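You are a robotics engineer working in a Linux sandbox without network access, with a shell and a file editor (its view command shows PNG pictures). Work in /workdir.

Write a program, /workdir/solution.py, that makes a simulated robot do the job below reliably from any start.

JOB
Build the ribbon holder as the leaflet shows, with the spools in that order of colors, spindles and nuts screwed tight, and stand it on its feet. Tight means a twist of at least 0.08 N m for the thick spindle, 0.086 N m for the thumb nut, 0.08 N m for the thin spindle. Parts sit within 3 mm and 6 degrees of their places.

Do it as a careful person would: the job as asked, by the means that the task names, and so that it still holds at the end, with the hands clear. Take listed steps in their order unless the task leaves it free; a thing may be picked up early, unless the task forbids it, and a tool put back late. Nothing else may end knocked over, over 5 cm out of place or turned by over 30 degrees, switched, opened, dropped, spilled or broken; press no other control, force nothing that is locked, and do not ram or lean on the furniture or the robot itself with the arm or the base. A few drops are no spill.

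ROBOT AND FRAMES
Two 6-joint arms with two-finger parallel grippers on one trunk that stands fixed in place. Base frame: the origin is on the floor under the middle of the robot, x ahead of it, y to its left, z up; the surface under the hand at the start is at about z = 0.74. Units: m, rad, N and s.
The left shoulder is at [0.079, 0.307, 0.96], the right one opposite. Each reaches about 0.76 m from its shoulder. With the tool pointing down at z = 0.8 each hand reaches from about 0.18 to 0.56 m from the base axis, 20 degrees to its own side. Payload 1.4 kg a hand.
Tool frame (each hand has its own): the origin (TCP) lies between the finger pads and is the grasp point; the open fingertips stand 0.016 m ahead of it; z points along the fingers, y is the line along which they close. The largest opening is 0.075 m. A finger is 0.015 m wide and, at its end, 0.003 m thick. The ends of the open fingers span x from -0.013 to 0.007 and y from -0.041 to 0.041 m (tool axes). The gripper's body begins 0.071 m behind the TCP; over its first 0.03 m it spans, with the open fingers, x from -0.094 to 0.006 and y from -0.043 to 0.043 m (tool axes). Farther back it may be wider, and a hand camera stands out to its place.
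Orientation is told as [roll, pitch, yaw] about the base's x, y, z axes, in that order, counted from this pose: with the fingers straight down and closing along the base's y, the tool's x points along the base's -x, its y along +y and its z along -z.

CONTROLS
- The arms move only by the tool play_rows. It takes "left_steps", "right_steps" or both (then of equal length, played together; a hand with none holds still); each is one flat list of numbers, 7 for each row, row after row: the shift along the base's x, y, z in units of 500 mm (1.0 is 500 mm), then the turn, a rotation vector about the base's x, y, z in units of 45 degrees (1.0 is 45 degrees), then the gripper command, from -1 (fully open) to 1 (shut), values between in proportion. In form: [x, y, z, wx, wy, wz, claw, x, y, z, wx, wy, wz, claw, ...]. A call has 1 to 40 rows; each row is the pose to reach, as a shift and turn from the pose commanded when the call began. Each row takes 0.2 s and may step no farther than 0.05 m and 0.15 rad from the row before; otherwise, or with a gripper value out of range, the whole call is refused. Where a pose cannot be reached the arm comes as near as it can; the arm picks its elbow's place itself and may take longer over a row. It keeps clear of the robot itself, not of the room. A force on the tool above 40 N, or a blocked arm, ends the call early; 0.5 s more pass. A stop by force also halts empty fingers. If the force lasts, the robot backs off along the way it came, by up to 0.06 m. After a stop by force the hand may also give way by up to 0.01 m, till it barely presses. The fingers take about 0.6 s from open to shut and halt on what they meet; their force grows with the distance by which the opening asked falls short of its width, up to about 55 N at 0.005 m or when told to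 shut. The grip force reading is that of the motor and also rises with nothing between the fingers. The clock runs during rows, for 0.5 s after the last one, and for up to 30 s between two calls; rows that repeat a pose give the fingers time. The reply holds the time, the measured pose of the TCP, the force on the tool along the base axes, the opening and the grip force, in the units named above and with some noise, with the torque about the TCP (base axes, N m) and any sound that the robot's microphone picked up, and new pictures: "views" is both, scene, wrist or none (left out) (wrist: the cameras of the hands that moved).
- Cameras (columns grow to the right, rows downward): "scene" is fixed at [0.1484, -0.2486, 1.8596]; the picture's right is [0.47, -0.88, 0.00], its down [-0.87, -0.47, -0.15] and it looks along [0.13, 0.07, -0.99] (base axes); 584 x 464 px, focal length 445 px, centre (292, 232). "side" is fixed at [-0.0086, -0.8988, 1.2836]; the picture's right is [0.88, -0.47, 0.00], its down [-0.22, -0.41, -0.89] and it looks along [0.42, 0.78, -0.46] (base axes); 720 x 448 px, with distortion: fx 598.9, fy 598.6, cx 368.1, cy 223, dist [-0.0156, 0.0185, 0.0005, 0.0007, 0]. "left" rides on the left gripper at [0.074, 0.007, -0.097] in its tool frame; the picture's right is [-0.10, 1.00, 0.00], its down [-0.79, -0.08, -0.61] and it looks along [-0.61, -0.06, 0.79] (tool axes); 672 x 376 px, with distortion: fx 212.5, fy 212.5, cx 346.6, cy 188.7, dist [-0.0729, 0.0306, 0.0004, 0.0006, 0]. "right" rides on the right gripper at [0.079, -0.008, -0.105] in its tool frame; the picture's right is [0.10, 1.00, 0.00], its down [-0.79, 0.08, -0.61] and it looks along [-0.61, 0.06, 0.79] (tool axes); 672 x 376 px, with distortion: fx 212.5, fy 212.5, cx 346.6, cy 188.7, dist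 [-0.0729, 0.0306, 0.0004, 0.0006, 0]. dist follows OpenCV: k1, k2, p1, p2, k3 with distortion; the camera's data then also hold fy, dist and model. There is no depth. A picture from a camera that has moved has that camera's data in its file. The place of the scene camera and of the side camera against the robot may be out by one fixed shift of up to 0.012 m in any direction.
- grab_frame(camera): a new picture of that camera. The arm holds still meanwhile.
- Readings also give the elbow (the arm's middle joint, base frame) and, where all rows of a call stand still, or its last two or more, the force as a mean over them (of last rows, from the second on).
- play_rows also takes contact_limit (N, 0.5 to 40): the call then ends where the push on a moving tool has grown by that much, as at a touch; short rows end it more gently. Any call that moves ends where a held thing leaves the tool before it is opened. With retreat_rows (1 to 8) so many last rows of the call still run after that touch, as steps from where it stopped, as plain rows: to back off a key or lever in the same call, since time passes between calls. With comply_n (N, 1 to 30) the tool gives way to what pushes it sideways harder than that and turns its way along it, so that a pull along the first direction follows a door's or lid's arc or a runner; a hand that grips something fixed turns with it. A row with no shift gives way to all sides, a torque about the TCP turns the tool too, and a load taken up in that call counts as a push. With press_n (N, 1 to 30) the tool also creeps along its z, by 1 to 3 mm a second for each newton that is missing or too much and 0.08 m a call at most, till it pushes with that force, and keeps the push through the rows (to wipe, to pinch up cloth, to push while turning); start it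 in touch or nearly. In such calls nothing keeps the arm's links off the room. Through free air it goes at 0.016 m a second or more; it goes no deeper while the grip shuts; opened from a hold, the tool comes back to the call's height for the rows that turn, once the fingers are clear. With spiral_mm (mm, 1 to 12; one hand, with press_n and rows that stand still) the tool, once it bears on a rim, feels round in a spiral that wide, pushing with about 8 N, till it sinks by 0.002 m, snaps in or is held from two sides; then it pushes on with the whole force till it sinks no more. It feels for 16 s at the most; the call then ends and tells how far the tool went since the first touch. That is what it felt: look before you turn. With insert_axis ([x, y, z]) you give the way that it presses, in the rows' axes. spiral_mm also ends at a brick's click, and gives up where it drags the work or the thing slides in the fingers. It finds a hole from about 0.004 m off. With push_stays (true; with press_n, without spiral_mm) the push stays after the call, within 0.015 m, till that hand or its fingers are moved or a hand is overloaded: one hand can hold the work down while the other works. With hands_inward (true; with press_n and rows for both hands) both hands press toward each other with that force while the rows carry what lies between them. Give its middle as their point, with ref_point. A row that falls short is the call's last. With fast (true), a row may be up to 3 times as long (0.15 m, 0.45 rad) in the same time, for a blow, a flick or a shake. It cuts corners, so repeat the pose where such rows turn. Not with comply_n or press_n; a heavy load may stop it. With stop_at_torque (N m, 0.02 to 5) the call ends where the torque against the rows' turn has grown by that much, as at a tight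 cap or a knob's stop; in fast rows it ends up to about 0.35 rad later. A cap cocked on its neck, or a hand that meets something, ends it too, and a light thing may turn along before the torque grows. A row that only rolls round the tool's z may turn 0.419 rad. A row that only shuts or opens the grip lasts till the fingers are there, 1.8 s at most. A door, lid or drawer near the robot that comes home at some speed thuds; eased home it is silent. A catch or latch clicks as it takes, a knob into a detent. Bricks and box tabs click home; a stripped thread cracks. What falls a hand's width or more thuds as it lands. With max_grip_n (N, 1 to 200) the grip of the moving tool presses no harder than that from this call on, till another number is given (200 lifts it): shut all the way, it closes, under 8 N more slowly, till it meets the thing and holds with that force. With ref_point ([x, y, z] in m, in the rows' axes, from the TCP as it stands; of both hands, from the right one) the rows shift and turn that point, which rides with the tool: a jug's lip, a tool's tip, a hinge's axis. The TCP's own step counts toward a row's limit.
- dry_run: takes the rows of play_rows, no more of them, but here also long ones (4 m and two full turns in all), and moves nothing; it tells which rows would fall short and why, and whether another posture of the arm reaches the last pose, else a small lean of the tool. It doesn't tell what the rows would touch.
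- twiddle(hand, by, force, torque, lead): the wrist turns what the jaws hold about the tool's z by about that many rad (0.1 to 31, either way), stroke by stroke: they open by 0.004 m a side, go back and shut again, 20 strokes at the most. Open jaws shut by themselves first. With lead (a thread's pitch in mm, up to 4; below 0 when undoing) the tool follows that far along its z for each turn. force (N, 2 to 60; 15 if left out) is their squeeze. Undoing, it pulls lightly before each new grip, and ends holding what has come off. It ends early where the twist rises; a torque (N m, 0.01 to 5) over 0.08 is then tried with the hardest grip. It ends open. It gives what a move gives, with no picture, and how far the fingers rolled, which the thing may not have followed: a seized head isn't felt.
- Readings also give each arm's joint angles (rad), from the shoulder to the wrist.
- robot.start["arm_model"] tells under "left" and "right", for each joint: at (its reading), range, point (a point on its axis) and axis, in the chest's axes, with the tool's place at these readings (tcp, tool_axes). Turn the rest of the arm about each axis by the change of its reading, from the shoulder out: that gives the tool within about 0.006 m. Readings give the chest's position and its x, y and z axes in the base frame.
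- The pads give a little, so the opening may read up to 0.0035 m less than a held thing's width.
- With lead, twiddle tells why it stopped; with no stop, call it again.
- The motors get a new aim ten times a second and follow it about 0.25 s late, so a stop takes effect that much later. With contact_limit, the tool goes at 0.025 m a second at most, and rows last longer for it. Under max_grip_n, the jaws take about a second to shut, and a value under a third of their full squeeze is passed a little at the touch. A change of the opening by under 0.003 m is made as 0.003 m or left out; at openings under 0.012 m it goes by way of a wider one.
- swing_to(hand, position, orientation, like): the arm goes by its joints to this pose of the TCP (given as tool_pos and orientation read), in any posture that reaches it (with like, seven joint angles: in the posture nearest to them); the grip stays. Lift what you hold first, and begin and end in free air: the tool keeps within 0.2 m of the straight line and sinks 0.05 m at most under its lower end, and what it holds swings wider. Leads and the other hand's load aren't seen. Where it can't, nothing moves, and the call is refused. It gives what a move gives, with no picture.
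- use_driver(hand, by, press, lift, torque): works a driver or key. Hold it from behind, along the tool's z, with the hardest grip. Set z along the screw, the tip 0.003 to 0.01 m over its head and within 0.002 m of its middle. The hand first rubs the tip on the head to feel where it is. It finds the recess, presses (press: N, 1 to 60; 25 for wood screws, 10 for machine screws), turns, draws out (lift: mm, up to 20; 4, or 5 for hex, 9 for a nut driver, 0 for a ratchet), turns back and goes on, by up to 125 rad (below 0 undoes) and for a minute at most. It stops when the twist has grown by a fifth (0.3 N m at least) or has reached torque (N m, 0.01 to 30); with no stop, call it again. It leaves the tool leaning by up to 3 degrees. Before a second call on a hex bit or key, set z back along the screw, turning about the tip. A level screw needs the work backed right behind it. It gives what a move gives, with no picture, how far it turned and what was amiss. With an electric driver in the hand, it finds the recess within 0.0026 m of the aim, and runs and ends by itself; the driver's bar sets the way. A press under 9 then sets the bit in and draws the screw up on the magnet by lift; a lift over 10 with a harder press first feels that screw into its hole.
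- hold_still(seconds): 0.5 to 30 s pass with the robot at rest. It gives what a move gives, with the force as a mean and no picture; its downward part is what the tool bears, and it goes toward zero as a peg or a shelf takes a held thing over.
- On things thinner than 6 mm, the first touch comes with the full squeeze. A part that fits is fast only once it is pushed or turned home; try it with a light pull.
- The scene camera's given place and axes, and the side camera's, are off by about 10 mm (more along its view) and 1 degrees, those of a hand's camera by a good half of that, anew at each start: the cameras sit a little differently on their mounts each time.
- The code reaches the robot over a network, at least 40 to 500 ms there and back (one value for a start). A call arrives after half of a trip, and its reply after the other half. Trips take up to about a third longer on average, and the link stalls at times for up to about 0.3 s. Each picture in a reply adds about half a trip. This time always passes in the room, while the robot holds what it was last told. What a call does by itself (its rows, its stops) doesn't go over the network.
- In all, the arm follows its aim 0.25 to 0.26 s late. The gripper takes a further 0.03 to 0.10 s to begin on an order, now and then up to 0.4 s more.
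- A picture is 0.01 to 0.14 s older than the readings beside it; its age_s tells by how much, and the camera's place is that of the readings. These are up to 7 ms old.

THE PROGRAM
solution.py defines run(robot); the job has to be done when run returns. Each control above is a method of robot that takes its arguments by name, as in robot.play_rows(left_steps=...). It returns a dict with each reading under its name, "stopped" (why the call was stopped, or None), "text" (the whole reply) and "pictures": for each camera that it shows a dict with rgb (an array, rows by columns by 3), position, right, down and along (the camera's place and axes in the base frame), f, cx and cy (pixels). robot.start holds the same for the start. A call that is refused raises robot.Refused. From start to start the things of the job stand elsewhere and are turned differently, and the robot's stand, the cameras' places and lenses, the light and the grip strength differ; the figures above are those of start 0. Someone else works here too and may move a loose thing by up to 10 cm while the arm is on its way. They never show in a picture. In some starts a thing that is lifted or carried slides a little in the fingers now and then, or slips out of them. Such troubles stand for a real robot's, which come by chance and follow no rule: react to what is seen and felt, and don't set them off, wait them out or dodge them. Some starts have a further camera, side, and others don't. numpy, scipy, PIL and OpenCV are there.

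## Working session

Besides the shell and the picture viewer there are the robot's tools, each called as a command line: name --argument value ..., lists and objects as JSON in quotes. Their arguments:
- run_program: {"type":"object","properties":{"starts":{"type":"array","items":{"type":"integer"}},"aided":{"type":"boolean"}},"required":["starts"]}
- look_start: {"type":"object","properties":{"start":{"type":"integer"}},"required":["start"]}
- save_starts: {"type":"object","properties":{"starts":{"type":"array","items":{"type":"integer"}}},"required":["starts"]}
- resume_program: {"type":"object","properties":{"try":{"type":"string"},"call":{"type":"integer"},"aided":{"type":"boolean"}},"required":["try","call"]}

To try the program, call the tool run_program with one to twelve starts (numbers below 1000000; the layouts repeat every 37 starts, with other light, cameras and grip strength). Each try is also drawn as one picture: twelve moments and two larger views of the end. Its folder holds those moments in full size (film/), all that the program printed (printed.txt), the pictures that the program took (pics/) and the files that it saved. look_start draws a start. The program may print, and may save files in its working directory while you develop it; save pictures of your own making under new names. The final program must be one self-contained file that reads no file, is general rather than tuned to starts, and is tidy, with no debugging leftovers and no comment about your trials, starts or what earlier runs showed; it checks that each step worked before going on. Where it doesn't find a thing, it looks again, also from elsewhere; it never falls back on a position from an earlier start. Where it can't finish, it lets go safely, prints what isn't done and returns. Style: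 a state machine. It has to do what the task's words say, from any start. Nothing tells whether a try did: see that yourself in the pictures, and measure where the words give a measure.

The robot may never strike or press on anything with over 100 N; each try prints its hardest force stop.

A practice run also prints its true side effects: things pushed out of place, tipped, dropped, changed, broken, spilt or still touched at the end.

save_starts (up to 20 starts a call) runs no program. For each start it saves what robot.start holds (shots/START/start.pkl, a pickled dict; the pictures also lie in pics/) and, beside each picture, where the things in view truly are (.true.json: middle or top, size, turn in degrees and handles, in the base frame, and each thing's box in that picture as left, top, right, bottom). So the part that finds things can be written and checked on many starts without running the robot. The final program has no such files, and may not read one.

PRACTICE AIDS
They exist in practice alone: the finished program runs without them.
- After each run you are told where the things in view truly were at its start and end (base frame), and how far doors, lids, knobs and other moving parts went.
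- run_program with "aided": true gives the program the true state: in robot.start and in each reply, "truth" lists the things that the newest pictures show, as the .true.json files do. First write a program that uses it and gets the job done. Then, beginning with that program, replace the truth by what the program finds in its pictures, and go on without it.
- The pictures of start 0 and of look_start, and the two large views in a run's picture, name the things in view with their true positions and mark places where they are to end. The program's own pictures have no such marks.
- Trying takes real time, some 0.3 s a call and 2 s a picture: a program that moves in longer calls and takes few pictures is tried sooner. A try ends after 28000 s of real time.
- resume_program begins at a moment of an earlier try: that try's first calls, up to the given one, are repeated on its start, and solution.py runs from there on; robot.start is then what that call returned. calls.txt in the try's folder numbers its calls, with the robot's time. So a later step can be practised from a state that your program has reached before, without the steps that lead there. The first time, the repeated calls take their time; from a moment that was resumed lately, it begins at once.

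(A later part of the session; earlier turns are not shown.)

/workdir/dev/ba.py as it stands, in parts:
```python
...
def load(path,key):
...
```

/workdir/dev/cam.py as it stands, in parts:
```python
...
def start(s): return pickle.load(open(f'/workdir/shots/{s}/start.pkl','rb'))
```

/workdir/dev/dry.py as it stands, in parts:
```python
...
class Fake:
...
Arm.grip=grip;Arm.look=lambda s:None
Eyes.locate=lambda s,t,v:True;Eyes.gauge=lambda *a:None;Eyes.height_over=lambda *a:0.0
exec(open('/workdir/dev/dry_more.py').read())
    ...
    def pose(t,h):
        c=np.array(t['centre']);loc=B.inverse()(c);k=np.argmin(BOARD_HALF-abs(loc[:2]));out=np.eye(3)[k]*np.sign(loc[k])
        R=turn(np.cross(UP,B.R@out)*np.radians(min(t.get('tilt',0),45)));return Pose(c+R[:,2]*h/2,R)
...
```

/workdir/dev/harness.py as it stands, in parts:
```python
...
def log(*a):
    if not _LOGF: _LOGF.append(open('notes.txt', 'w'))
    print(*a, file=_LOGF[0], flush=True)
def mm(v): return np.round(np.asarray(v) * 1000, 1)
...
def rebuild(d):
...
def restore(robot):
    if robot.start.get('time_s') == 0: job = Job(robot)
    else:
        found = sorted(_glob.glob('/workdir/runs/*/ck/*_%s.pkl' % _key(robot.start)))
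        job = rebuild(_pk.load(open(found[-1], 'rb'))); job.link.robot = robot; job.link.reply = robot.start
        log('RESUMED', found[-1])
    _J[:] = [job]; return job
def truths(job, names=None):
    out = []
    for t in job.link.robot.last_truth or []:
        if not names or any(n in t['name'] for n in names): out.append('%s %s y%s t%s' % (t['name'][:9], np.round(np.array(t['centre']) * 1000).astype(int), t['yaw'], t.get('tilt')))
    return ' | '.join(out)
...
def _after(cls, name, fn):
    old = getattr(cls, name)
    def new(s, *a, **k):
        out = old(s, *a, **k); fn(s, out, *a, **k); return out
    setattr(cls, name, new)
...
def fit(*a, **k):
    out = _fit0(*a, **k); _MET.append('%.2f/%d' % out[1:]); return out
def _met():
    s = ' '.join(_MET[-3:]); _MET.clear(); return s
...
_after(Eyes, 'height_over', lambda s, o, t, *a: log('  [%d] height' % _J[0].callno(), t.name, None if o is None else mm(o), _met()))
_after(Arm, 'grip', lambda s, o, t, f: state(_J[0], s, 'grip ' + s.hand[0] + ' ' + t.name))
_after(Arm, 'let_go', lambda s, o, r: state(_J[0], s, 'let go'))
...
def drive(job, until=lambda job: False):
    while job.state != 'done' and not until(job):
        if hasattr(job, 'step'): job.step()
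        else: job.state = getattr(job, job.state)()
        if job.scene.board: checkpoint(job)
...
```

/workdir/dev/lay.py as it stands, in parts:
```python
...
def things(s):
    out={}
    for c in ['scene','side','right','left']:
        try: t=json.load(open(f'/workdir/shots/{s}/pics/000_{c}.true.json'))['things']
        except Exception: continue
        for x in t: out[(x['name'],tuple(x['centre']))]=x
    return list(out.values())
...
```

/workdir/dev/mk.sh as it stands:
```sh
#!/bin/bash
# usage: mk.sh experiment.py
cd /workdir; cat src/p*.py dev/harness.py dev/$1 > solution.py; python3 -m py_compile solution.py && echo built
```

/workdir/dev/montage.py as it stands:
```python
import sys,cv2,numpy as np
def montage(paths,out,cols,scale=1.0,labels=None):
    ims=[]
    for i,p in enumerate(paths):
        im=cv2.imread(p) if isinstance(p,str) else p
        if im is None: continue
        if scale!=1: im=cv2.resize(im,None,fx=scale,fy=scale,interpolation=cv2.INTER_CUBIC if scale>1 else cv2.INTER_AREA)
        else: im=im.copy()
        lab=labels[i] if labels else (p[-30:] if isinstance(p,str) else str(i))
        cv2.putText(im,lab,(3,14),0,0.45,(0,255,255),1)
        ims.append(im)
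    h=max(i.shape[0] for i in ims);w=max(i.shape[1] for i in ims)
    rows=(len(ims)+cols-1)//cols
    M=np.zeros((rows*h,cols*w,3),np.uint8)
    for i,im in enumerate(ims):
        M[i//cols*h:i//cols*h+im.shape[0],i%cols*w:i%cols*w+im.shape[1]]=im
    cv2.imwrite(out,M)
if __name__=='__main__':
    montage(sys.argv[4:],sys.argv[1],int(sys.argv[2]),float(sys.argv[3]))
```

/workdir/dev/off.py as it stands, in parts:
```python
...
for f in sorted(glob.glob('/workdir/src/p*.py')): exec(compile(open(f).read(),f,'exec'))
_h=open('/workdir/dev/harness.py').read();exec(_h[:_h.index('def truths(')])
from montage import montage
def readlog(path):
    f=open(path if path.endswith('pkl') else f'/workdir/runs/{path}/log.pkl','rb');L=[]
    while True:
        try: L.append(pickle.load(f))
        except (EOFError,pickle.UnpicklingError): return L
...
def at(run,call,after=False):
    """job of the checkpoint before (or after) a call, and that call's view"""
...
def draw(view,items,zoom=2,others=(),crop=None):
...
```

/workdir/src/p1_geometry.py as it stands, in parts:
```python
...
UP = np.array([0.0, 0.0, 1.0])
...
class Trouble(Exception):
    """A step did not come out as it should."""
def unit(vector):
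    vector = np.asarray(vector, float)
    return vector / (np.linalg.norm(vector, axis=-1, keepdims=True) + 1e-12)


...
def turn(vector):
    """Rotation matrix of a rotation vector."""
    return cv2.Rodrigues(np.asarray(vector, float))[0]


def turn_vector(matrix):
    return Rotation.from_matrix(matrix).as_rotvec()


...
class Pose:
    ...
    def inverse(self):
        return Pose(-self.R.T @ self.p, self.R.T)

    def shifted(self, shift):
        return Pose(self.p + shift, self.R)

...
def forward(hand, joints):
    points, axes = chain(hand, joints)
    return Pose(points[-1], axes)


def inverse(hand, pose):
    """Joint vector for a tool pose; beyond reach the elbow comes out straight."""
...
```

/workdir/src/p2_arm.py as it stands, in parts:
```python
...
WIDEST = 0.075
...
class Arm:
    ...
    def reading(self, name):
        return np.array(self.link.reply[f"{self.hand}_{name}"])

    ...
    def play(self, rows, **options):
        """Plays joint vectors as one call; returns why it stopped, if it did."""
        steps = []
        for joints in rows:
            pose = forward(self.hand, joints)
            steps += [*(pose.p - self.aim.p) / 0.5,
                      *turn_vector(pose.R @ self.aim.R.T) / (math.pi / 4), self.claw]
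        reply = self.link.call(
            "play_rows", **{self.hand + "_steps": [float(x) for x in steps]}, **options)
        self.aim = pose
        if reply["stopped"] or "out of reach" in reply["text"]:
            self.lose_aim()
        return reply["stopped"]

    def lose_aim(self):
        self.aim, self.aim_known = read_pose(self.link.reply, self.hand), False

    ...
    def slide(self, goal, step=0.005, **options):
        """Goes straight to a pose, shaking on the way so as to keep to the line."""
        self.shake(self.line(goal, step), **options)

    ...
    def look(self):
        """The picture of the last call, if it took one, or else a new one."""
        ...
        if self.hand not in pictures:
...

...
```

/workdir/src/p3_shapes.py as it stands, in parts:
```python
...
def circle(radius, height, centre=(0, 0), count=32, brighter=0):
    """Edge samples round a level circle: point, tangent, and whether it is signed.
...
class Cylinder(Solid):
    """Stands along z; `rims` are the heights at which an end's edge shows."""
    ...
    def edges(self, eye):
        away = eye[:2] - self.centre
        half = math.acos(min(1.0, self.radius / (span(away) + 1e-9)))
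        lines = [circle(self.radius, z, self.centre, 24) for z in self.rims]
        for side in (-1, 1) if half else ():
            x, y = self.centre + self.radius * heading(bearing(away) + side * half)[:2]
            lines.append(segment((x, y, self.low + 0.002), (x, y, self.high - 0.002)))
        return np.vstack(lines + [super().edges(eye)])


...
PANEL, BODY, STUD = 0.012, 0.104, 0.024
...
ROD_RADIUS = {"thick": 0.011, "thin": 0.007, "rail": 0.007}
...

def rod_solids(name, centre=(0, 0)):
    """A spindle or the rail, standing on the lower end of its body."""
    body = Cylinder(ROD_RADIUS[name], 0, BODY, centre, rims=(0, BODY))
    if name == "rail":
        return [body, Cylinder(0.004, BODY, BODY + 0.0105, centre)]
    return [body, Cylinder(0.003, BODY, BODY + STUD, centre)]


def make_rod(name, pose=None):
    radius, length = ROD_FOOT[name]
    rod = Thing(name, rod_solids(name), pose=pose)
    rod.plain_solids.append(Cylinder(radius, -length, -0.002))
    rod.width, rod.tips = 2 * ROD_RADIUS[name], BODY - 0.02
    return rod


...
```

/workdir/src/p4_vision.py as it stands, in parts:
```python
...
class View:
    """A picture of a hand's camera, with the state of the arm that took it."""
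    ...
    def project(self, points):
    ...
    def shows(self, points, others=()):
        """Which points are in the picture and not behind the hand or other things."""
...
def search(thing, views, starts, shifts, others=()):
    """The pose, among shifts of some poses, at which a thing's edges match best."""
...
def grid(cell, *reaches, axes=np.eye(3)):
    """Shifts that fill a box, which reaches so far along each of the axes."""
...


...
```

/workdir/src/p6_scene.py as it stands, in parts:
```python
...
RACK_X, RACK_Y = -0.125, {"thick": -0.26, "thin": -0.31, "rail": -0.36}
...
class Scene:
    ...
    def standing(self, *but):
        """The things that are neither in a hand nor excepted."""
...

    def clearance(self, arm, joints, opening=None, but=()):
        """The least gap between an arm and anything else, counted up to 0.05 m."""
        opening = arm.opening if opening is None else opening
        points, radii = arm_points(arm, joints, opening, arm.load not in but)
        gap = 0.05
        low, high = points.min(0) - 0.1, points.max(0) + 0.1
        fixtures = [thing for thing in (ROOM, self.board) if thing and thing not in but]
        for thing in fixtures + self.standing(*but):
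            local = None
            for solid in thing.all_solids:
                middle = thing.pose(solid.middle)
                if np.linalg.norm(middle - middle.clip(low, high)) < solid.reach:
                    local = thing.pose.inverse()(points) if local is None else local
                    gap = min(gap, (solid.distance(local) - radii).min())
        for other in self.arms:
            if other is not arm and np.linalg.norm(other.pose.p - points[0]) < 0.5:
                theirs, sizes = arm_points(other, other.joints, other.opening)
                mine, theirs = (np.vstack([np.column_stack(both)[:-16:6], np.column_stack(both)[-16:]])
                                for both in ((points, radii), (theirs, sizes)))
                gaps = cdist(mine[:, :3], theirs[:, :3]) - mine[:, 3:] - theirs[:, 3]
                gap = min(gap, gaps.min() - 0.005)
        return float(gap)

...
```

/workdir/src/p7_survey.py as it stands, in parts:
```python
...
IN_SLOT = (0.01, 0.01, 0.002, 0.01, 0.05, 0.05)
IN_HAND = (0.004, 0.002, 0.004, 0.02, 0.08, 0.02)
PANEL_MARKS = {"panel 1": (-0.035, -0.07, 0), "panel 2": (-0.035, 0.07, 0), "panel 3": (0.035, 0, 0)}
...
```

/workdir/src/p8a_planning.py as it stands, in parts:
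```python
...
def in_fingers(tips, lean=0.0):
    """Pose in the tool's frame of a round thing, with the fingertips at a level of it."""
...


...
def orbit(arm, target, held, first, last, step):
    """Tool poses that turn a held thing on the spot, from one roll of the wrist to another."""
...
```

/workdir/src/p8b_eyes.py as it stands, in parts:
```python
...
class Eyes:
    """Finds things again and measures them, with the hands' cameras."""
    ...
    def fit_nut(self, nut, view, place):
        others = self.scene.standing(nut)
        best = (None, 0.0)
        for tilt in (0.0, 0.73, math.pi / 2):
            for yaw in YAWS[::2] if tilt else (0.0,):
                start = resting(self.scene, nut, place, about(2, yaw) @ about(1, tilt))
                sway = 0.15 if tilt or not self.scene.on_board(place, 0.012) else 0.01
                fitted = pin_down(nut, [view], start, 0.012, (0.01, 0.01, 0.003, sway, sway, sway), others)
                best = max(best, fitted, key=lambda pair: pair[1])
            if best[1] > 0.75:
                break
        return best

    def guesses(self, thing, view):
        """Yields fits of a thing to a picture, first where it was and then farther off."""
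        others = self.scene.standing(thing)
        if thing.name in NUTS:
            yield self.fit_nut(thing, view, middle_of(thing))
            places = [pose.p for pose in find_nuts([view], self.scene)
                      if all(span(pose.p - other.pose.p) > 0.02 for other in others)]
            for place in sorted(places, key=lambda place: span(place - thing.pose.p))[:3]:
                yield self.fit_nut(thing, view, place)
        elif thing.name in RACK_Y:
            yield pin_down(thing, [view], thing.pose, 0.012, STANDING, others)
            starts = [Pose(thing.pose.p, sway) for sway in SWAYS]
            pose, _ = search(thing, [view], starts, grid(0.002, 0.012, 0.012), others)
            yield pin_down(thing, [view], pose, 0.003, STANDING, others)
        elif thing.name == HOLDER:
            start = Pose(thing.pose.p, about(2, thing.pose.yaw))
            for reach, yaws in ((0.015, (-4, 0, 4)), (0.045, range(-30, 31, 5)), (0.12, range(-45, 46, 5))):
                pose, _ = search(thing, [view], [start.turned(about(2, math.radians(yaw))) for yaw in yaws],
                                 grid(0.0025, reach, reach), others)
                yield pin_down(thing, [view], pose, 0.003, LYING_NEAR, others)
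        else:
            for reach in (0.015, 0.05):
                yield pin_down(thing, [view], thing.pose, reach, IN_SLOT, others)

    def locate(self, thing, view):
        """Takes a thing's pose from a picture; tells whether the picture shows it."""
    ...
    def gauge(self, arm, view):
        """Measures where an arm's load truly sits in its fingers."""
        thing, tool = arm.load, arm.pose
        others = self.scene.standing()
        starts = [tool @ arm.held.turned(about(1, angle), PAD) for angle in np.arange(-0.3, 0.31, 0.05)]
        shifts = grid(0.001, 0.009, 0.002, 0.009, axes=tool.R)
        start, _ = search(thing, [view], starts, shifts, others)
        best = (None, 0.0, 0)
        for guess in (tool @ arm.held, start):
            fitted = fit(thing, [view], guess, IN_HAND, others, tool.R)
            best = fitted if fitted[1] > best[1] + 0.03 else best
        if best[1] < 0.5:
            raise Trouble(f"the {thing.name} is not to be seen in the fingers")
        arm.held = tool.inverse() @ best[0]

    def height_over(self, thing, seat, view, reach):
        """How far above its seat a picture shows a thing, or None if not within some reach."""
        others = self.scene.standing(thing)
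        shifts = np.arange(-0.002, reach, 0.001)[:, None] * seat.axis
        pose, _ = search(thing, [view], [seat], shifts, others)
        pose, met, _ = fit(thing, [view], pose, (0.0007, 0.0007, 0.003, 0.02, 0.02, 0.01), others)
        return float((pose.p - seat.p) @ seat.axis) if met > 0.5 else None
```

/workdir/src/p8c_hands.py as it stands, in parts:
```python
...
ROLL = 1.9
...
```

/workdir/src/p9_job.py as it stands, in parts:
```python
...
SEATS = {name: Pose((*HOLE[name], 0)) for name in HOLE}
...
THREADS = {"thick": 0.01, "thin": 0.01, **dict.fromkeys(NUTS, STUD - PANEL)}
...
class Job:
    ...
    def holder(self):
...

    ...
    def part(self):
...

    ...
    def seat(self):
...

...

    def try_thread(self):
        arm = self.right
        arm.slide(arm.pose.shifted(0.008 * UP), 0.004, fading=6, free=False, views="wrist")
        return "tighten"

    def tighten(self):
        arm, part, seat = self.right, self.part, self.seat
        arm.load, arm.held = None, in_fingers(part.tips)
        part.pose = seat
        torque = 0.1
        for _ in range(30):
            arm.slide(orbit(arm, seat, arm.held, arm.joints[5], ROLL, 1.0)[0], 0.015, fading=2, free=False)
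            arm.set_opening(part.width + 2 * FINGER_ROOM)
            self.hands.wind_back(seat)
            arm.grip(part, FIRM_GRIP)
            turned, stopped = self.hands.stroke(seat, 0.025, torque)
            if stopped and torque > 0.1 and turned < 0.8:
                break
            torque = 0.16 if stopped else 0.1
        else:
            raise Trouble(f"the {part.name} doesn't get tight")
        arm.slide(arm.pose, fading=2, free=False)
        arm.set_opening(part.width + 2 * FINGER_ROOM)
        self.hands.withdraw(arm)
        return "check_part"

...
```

View /tmp/a.png

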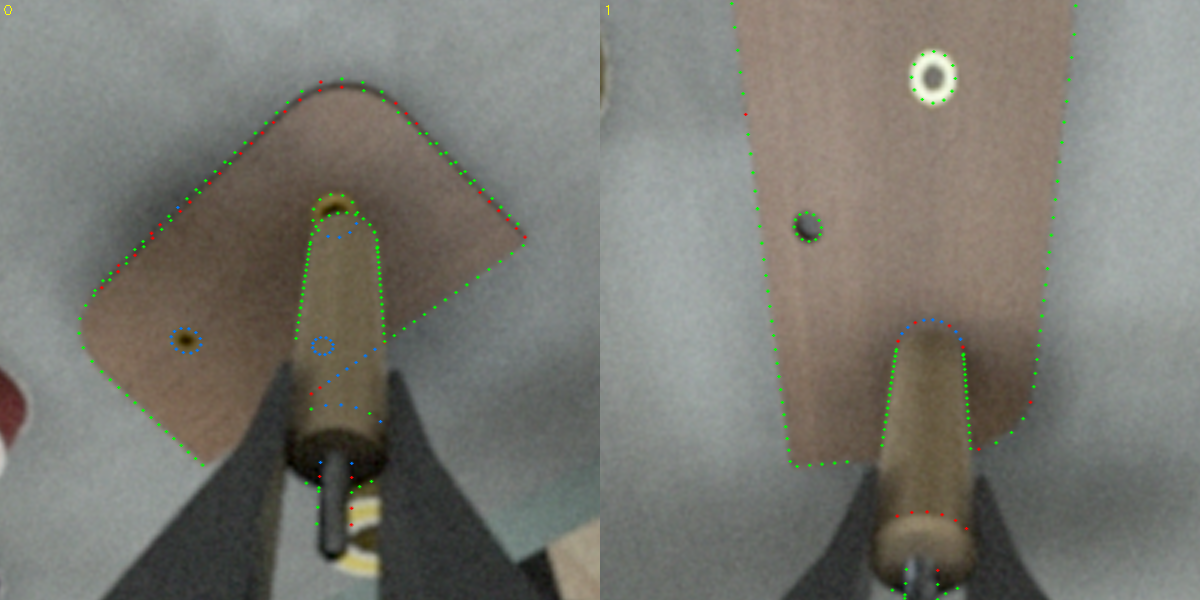

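```bash
cd /workdir/dev; cat > t.py <<'E'
from off import *
ims=[]
def crop(v,p,half=40,z=7):
    u=v.project(p).round().astype(int);im=np.pad(v.rgb[...,::-1],((half,half),(half,half),(0,0)))[u[1]:u[1]+2*half,u[0]:u[0]+2*half]
    im=(255*(im/np.percentile(im,99.5)).clip(0,1)**0.8).astype(np.uint8);return cv2.resize(im,None,fx=z*40/half/1.6,fy=z*40/half/1.6,interpolation=cv2.INTER_CUBIC)
job,v=at('021_start0',75)
for n in RACK_Y: ims.append(crop(v,job.things[n].pose((0,0,BODY)),30))
job,v=at('021_start0',85,True);a=job.right;ims.append(crop(v,(a.pose@a.held)((0,0,BODY))))
st=pickle.load(open('/workdir/shots/7/start.pkl','rb'));im=st['pictures']['side']['rgb'][...,::-1]
ims.append(cv2.resize(im[250:340,365:455],(350,350),interpolation=cv2.INTER_CUBIC))
j0,_=at('021_start0',73);L=readlog('011_start0');best=[]
for n,k,r in L:
    if 'left_tool_pos' in r: j0.link.reply=r
    if 'right' in (r.get('pictures') or {}):
        v=View(j0.right,r['pictures']['right']);p=j0.things['thin'].pose((0,0,BODY))
        if v.shows(p[None])[0]: best.append((np.linalg.norm(p-v.camera.p),v))
for d,v in sorted(best,key=lambda b:b[0])[:3]: ims.append(crop(v,p,60))
montage(ims,'/tmp/a.png',4)
E
python3 t.py
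```

```text
(no output)
```

View /tmp/a.png

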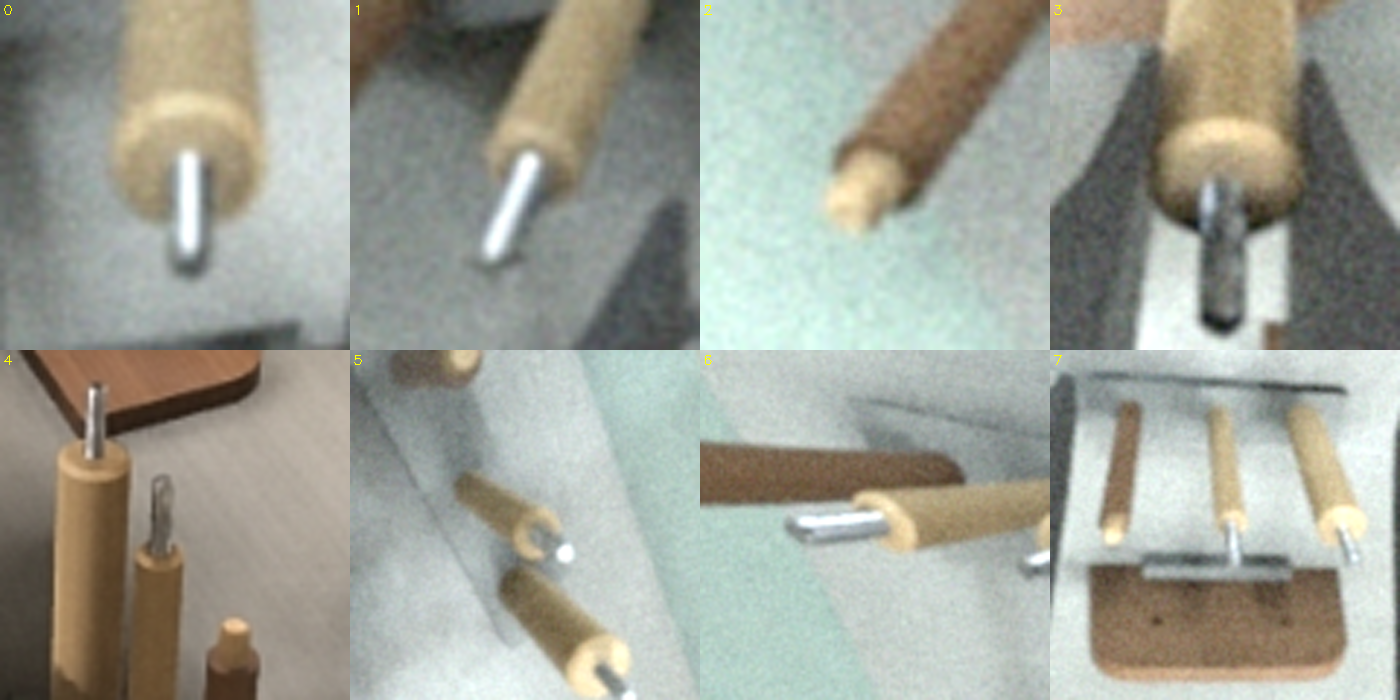

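```bash
cd /workdir/src; cat > /workdir/dev/ed.py <<'E'
def sub(f,a,b,n=1):
    f='/workdir/src/'+f if not f.startswith('/') else f
    s=open(f).read(); assert a in s,(f,a); open(f,'w').write(s.replace(a,b,n))
def between(f,a,b,new):
    f='/workdir/src/'+f if not f.startswith('/') else f
    s=open(f).read(); i=s.index(a); j=s.index(b,i+1) if b else len(s); open(f,'w').write(s[:i]+new+s[j:])
E
cd ../dev; python3 - <<'E'
from ed import *
sub('p3_shapes.py','''        lines = [circle(self.radius, z, self.centre, 24) for z in self.rims]''','''        lines = [circle(self.radius, z, self.centre, 8 + int(1500 * self.radius)) for z in self.rims]''')
between('p3_shapes.py','def rod_solids(','def make_rod','''def rod_solids(name, centre=(0, 0)):
    """A spindle or the rail, standing on the lower end of its body; the edges are chamfered."""
    shoulder = BODY - 0.0015
    radius, tip = (0.0037, BODY + 0.0095) if name == "rail" else (0.003, BODY + STUD - 0.0007)
    return [Cylinder(ROD_RADIUS[name], 0, shoulder, centre, rims=(0.0005, shoulder)),
            Cylinder(radius, BODY, tip, centre, rims=(tip,))]


''')
sub('p2_arm.py','''        steps = []
        for joints in rows:
            pose = forward(self.hand, joints)
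            steps += [*(pose.p - self.aim.p) / 0.5,
                      *turn_vector(pose.R @ self.aim.R.T) / (math.pi / 4), self.claw]
''','''        steps, turned = [], np.zeros(3)
        for joints in rows:
            pose = forward(self.hand, joints)
            shortest = turn_vector(pose.R @ self.aim.R.T)
            turned = min(shortest, shortest - 2 * math.pi * unit(shortest),
                         key=lambda vector: np.linalg.norm(vector - turned))
            steps += [*(pose.p - self.aim.p) / 0.5, *turned / (math.pi / 4), self.claw]
''')
sub('p6_scene.py','''    def clearance(self''','''    def screens(self, thing):
        """All other things, which may hide one from a camera; the loads are where the hands are."""
        for arm in self.arms:
            if arm.load:
                arm.load.pose = arm.pose @ arm.held
        return [other for other in self.things.values() if other is not thing]

    def clearance(self''')
s=open('/workdir/src/p8b_eyes.py').read().replace('others = self.scene.standing(nut)','others = self.scene.screens(nut)').replace('others = self.scene.standing(thing)','others = self.scene.screens(thing)').replace('others = self.scene.standing()','others = self.scene.screens(thing)');open('/workdir/src/p8b_eyes.py','w').write(s)
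E
cat > t.py <<'E'
from off import *
ims=[]
job,v=at('021_start0',75);rod=job.things['thick'];job.eyes.locate(rod,v);print(mm(rod.pose.p),mm(rod.pose.axis));ims.append(draw(v,[(rod,rod.pose)],4,[],500))
for c in(81,85):
  job,v=at('021_start0',c,c==85);a=job.right;rod=a.load
  a.held=in_fingers(rod.tips).shifted((0,0,-0.001))
  for sp in(IN_HAND,(0.001,0.001,0.002,0.01,0.01,0.01)):
    p,met,n=fit(rod,[v],a.pose@a.held,sp,[],a.pose.R);h=a.pose.inverse()@p;print(c,mm(h.p),mm(h((0,0,0.1))),met,n)
  ims.append(draw(v,[(rod,p)],4,[],500))
  job.eyes.gauge(a,v);print('gauge',mm(a.held.p),mm(a.held((0,0,0.1))))
  for p,met in job.eyes.guesses(job.holder,v): print(mm(p.p),met);break
montage(ims,'/tmp/a.png',3)
E
python3 t.py
```

```text
[ 291.8 -418.7  761.9] [   8.8    1.5 1000. ]
81 [-2.4 -0.4 96.8] [-1.3 -0.6 -3.2] 0.8181818181818182 77
81 [-2.8 -0.4 98.2] [-2.6 -0.5 -1.8] 0.8157894736842105 76
gauge [-2.4 -0.4 96.8] [-1.3 -0.6 -3.2]
[ 406.4 -161.8  761.8] 0.6818181818181818
85 [ -1.7  -0.7 100.2] [-4.1 -0.4  0.2] 0.759493670886076 79
85 [-3.3 -0.5 99. ] [-3.4 -0.5 -1. ] 0.782051282051282 78
gauge [-5.7 -0.5 97.9] [-2.7 -0.5 -2.1]
[ 402.2 -165.2  763.8] 0.9080459770114943
```

View /tmp/a.png

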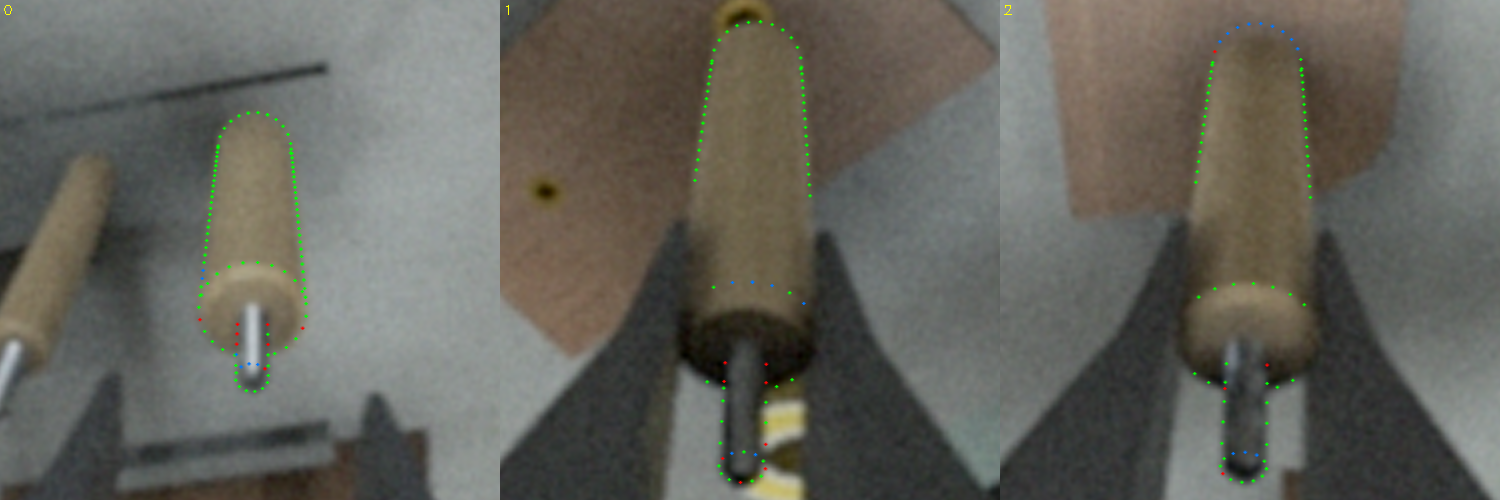

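```bash
cd /workdir/dev; python3 - <<'E'
from ed import *
sub('p7_survey.py','IN_HAND = (0.004, 0.002, 0.004, 0.02, 0.08, 0.02)','IN_HAND = (0.002, 0.001, 0.002, 0.015, 0.03, 0.02)')
sub('/workdir/dev/harness.py','''        job = rebuild(_pk.load(open(found[-1], 'rb'))); job.link.robot = robot; job.link.reply = robot.start
        log('RESUMED', found[-1])
''','''        path, n = (found[-1], None) if found else open('/workdir/dev/resume.txt').read().split()
        job = rebuild(_pk.load(open(path, 'rb'))); job.link.robot = robot; job.link.reply = robot.start
        if n:
            job._base = int(n)
            for a in job.arms: a.lose_aim(); a.claw = 1.0 if a.reading('grasp_force') > 8 else 1 - 2 * min(a.opening, WIDEST) / WIDEST
        log('RESUMED', path, job._base)
''')
between('p9_job.py','    def try_thread(self):','    def tighten','''    def try_thread(self):
        """Pulls lightly at the part: if its thread has taken, it doesn't come away."""
        arm = self.right
        arm.slide(self.seat_grip(0.022), 0.005, fading=6, free=False, views="wrist")
        view = arm.look()
        self.eyes.gauge(arm, view)
        if self.eyes.lift_of_load(arm, self.holder, SEATS[self.part.name], view) > THREADS[self.part.name] + 0.005:
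            raise Trouble(f"the thread of the {self.part.name} didn't take")
        return "tighten"

    def seat_grip(self, rise):
        arm = self.right
        return orbit(arm, self.seat.shifted(rise * UP), arm.held, arm.joints[5], ROLL, 1.0)[0]

''')
sub('p8b_eyes.py','''    def height_over(self''','''    def lift_of_load(self, arm, holder, seat, view):
        """How far above its seat an arm's load is, where the holder may hang from it."""
        others = self.scene.screens(holder)
        rises = grid(0.002, 0.004, 0.004, 0.008) + 0.007 * UP
        starts = [holder.pose.turned(turn((x, y, 0)), holder.pose(seat.p))
                  for x, y in itertools.product((-0.08, -0.04, 0, 0.04, 0.08), (-0.04, 0, 0.04))]
        pose, _ = search(holder, [view], starts, rises, others)
        pose, met, _ = fit(holder, [view], pose, (0.005,) * 3 + (0.05,) * 3, others)
        if met < 0.5:
            raise Trouble("the holder is not to be seen")
        return float((pose @ seat).inverse()(arm.load.pose.p)[2])

    def height_over(self''')
sub('/workdir/dev/harness.py','''_after(Arm, 'grip',''','''_after(Eyes, 'lift_of_load', lambda s, o, a, *r: log('  [%d] lift' % _J[0].callno(), mm(o), _met(), truths(_J[0], ['thread', a.load.name[:3]])))
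_after(Arm, 'grip',''')
sub('/workdir/dev/dry.py','Eyes.height_over=','Eyes.lift_of_load=Eyes.height_over=')
E
echo "$(ls /workdir/runs/021_start0/ck/0085*) 126" > resume.txt
cat > y1.py <<'E'
def experiment(robot):
    job=restore(robot)
    n=[0]
    def lim(s,o,*a):
        n[0]+=1
        if n[0]>4 and job.to_do[0]=='thick': raise RuntimeError('no stop')
    _after(Hands,'stroke',lim)
    drive(job,lambda j:j.to_do[0]=='thin' and j.state=='tighten')
E
./mk.sh y1.py
```

```text
built
```

resume_program --try "021_start0" --call 126 --aided true

```text
start 0: the program ran to its end; ended at 471 s after 25 calls; force stops 0; side effects: ribbon thick is still touched; picture: runs/022_start0/film.png
truly, at the start (base frame, m): threaded end panel middle [0.416, -0.16, 0.755], turned -91.0 degrees; broad ribbon spool middle [0.468, -0.015, 0.765], turned -87.0 degrees; broad ribbon spool middle [0.299, -0.114, 0.765], turned -2.0 degrees; broad ribbon spool middle [0.43, 0.249, 0.765], turned 138.0 degrees; narrow ribbon spool middle [0.546, -0.08, 0.759], turned 7.0 degrees; narrow ribbon spool middle [0.244, 0.266, 0.758], turned 164.0 degrees; narrow ribbon spool middle [0.492, 0.067, 0.759], turned 159.0 degrees; narrow ribbon spool middle [0.556, 0.148, 0.759], turned 87.0 degrees; narrow ribbon spool middle [0.404, 0.118, 0.759], turned -105.0 degrees; cross rail middle [0.3, -0.518, 0.815], turned -91.0 degrees; plain end panel middle [0.431, -0.46, 0.794], turned -91.0 degrees; thick spindle middle [0.302, -0.418, 0.822], turned -91.0 degrees; thumb nut middle [0.548, -0.222, 0.757], turned 29.0 degrees; thin spindle middle [0.301, -0.468, 0.822], turned -91.0 degrees; thumb nut middle [0.495, -0.415, 0.757], turned 100.0 degrees; ribbon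 holder project board middle [0.431, -0.16, 0.752], turned -91.0 degrees
truly, at the end (base frame, m): threaded end panel middle [0.377, -0.188, 0.755], turned -29.0 degrees; broad ribbon spool middle [0.468, -0.015, 0.765], turned -87.0 degrees; broad ribbon spool middle [0.297, -0.066, 0.765], turned 46.0 degrees; broad ribbon spool middle [0.43, 0.249, 0.765], turned 138.0 degrees; narrow ribbon spool middle [0.546, -0.08, 0.759], turned 7.0 degrees; narrow ribbon spool middle [0.244, 0.266, 0.758], turned 164.0 degrees; narrow ribbon spool middle [0.492, 0.067, 0.759], turned 159.0 degrees; narrow ribbon spool middle [0.556, 0.148, 0.759], turned 87.0 degrees; narrow ribbon spool middle [0.404, 0.118, 0.759], turned -105.0 degrees; cross rail middle [0.3, -0.518, 0.815], turned -91.0 degrees; plain end panel middle [0.431, -0.46, 0.794], turned -91.0 degrees; thick spindle middle [0.416, -0.2, 0.82], turned 122.0 degrees; thumb nut middle [0.571, -0.264, 0.757], turned 164.0 degrees; thin spindle middle [0.301, -0.468, 0.822], turned -91.0 degrees; thumb nut middle [0.495, -0.415, 0.757], turned 100.0 degrees; ribbon holder project board middle [0.431, -0.16, 0.752], turned -91.0 degrees
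EXC RuntimeError('no stop')
```

```bash
cd /workdir/runs/022_start0; cut -c1-230 notes.txt | head -70
```

```text
RESUMED /workdir/runs/021_start0/ck/0085_tighten_00271.7_0.425_0.443.pkl 126
  [130] grip r thick t 402.9 [ 416.4 -204.   863.2] yaw -47.1 tilt [-0.3  0.8] roll -108.2 aim-p [-0.6  0.3 -1.6] open 20.5 F [ 0.4 -0.2  0.4] Mz -0.07
  [131] stroke 3.75 False t 410.2 [ 414.2 -209.4  861.2] yaw 85.3 tilt [-2.3 -0.8] roll 106.6 aim-p [ -0.5  11.  -25.1] open 20.7 F [-1.2 -3.4 11.9] Mz 0.32
  [135] grip r thick t 418.0 [ 416.9 -204.6  864.1] yaw -46.8 tilt [-0.5  0.4] roll -108.5 aim-p [-1.2  0.9 -2.6] open 20.3 F [ 1.3  1.4 -0.1] Mz -0.07
  [136] stroke 3.76 False t 425.3 [ 408.  -188.3  862.3] yaw 85.9 tilt [2.9 0.9] roll 107.0 aim-p [  6.2 -10.6 -25.5] open 20.3 F [-2.3 -0.1 12.4] Mz 0.1
  [140] grip r thick t 433.2 [ 416.8 -202.8  863.1] yaw -46.8 tilt [0.2 0.8] roll -108.6 aim-p [-1.1 -0.9 -1.5] open 20.5 F [ 1.4  0.2 -1.5] Mz -0.01
  [141] stroke 3.75 False t 440.6 [ 412.  -193.9  860.8] yaw 86.3 tilt [ 1.3 -0.2] roll 106.5 aim-p [  1.9  -4.9 -24.3] open 20.3 F [-0.8  0.3 13.1] Mz 0.29
  [145] grip r thick t 448.4 [ 416.5 -203.1  863.9] yaw -46.6 tilt [-0.3  0.8] roll -108.6 aim-p [-0.7 -0.6 -2.3] open 20.5 F [1.5 0.7 0.6] Mz -0.07
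  [146] stroke 3.76 False t 455.7 [ 408.2 -192.1  862.1] yaw 86.3 tilt [1.8 0.7] roll 106.6 aim-p [  6.   -6.7 -25.4] open 20.3 F [-1.3 -0.2 10.3] Mz 0.22
  [150] grip r thick t 463.5 [ 417.1 -201.5  864.5] yaw -46.9 tilt [0.2 0.5] roll -108.3 aim-p [-1.4 -2.3 -2.9] open 20.3 F [ 2.   1.4 -0.3] Mz -0.07
  [151] stroke 3.75 False t 470.8 [ 408.  -193.2  862.8] yaw 86.2 tilt [1.7 0.4] roll 106.6 aim-p [  6.1  -5.6 -26.2] open 20.3 F [-0.2  0.7 12.9] Mz 0.13
Traceback (most recent call last):
  File "solution.py", line 2134, in run
    try: experiment(Recorder(robot))
         ~~~~~~~~~~^^^^^^^^^^^^^^^^^
  File "solution.py", line 2144, in experiment
    drive(job,lambda j:j.to_do[0]=='thin' and j.state=='tighten')
    ~~~~~^^^^^^^^^^^^^^^^^^^^^^^^^^^^^^^^^^^^^^^^^^^^^^^^^^^^^^^^
  File "solution.py", line 2131, in drive
    else: job.state = getattr(job, job.state)()
                      ~~~~~~~~~~~~~~~~~~~~~~~^^
  File "solution.py", line 1947, in tighten
    turned, stopped = self.hands.stroke(seat, 0.025, torque)
                      ~~~~~~~~~~~~~~~~~^^^^^^^^^^^^^^^^^^^^^
  File "solution.py", line 2104, in new
    out = old(s, *a, **k); fn(s, out, *a, **k); return out
                           ~~^^^^^^^^^^^^^^^^^
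  File "solution.py", line 2142, in lim
    if n[0]>4 and job.to_do[0]=='thick': raise RuntimeError('no stop')
                                         ^^^^^^^^^^^^^^^^^^^^^^^^^^^^^
RuntimeError: no stop
```

```bash
cd /workdir; ls; ls dev src runs | head -120; wc -l src/*.py
```

```text
__pycache__
dev
pics
runs
shots
solution.py
src
start0
dev:
a.py
an1.py
an2.py
an3.py
an4.py
an5.py
an6.py
ba.py
base0.py
base1.py
cam.py
conv.py
dry.py
dry_more.py
e1.py
e2.py
e3.py
e4.py
e5.py
ed.py
harness.py
kin0.py
lay.py
mk.sh
montage.py
off.py
resume.txt
ring0.py
t.py
x1.py
x2.py
x3.py
x4.py
x5.py
x6.py
y1.py

runs:
003_start0
004_start0
004_start21
004_start5
004_start7
005_start21
006_start21
006_start5
007_start7
008_start7
009_start1
009_start11
009_start14
009_start3
009_start55
009_start8
010_start11
010_start3
010_start55
010_start8
011_start0
011_start8
012_start0
013_start0
014_start0
015_start0
016_start0
017_start0
018_start0
019_start0
020_start0
021_start0
022_start0

src:
p1_geometry.py
p2_arm.py
p3_shapes.py
p4_vision.py
p5_calibration.py
p6_scene.py
p7_survey.py
p8a_planning.py
p8b_eyes.py
p8c_hands.py
p9_job.py
  205 src/p1_geometry.py
  201 src/p2_arm.py
  206 src/p3_shapes.py
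  305 src/p4_vision.py
   97 src/p5_calibration.py
  141 src/p6_scene.py
  122 src/p7_survey.py
  140 src/p8a_planning.py
  147 src/p8b_eyes.py
  222 src/p8c_hands.py
  233 src/p9_job.py
 2019 total
```

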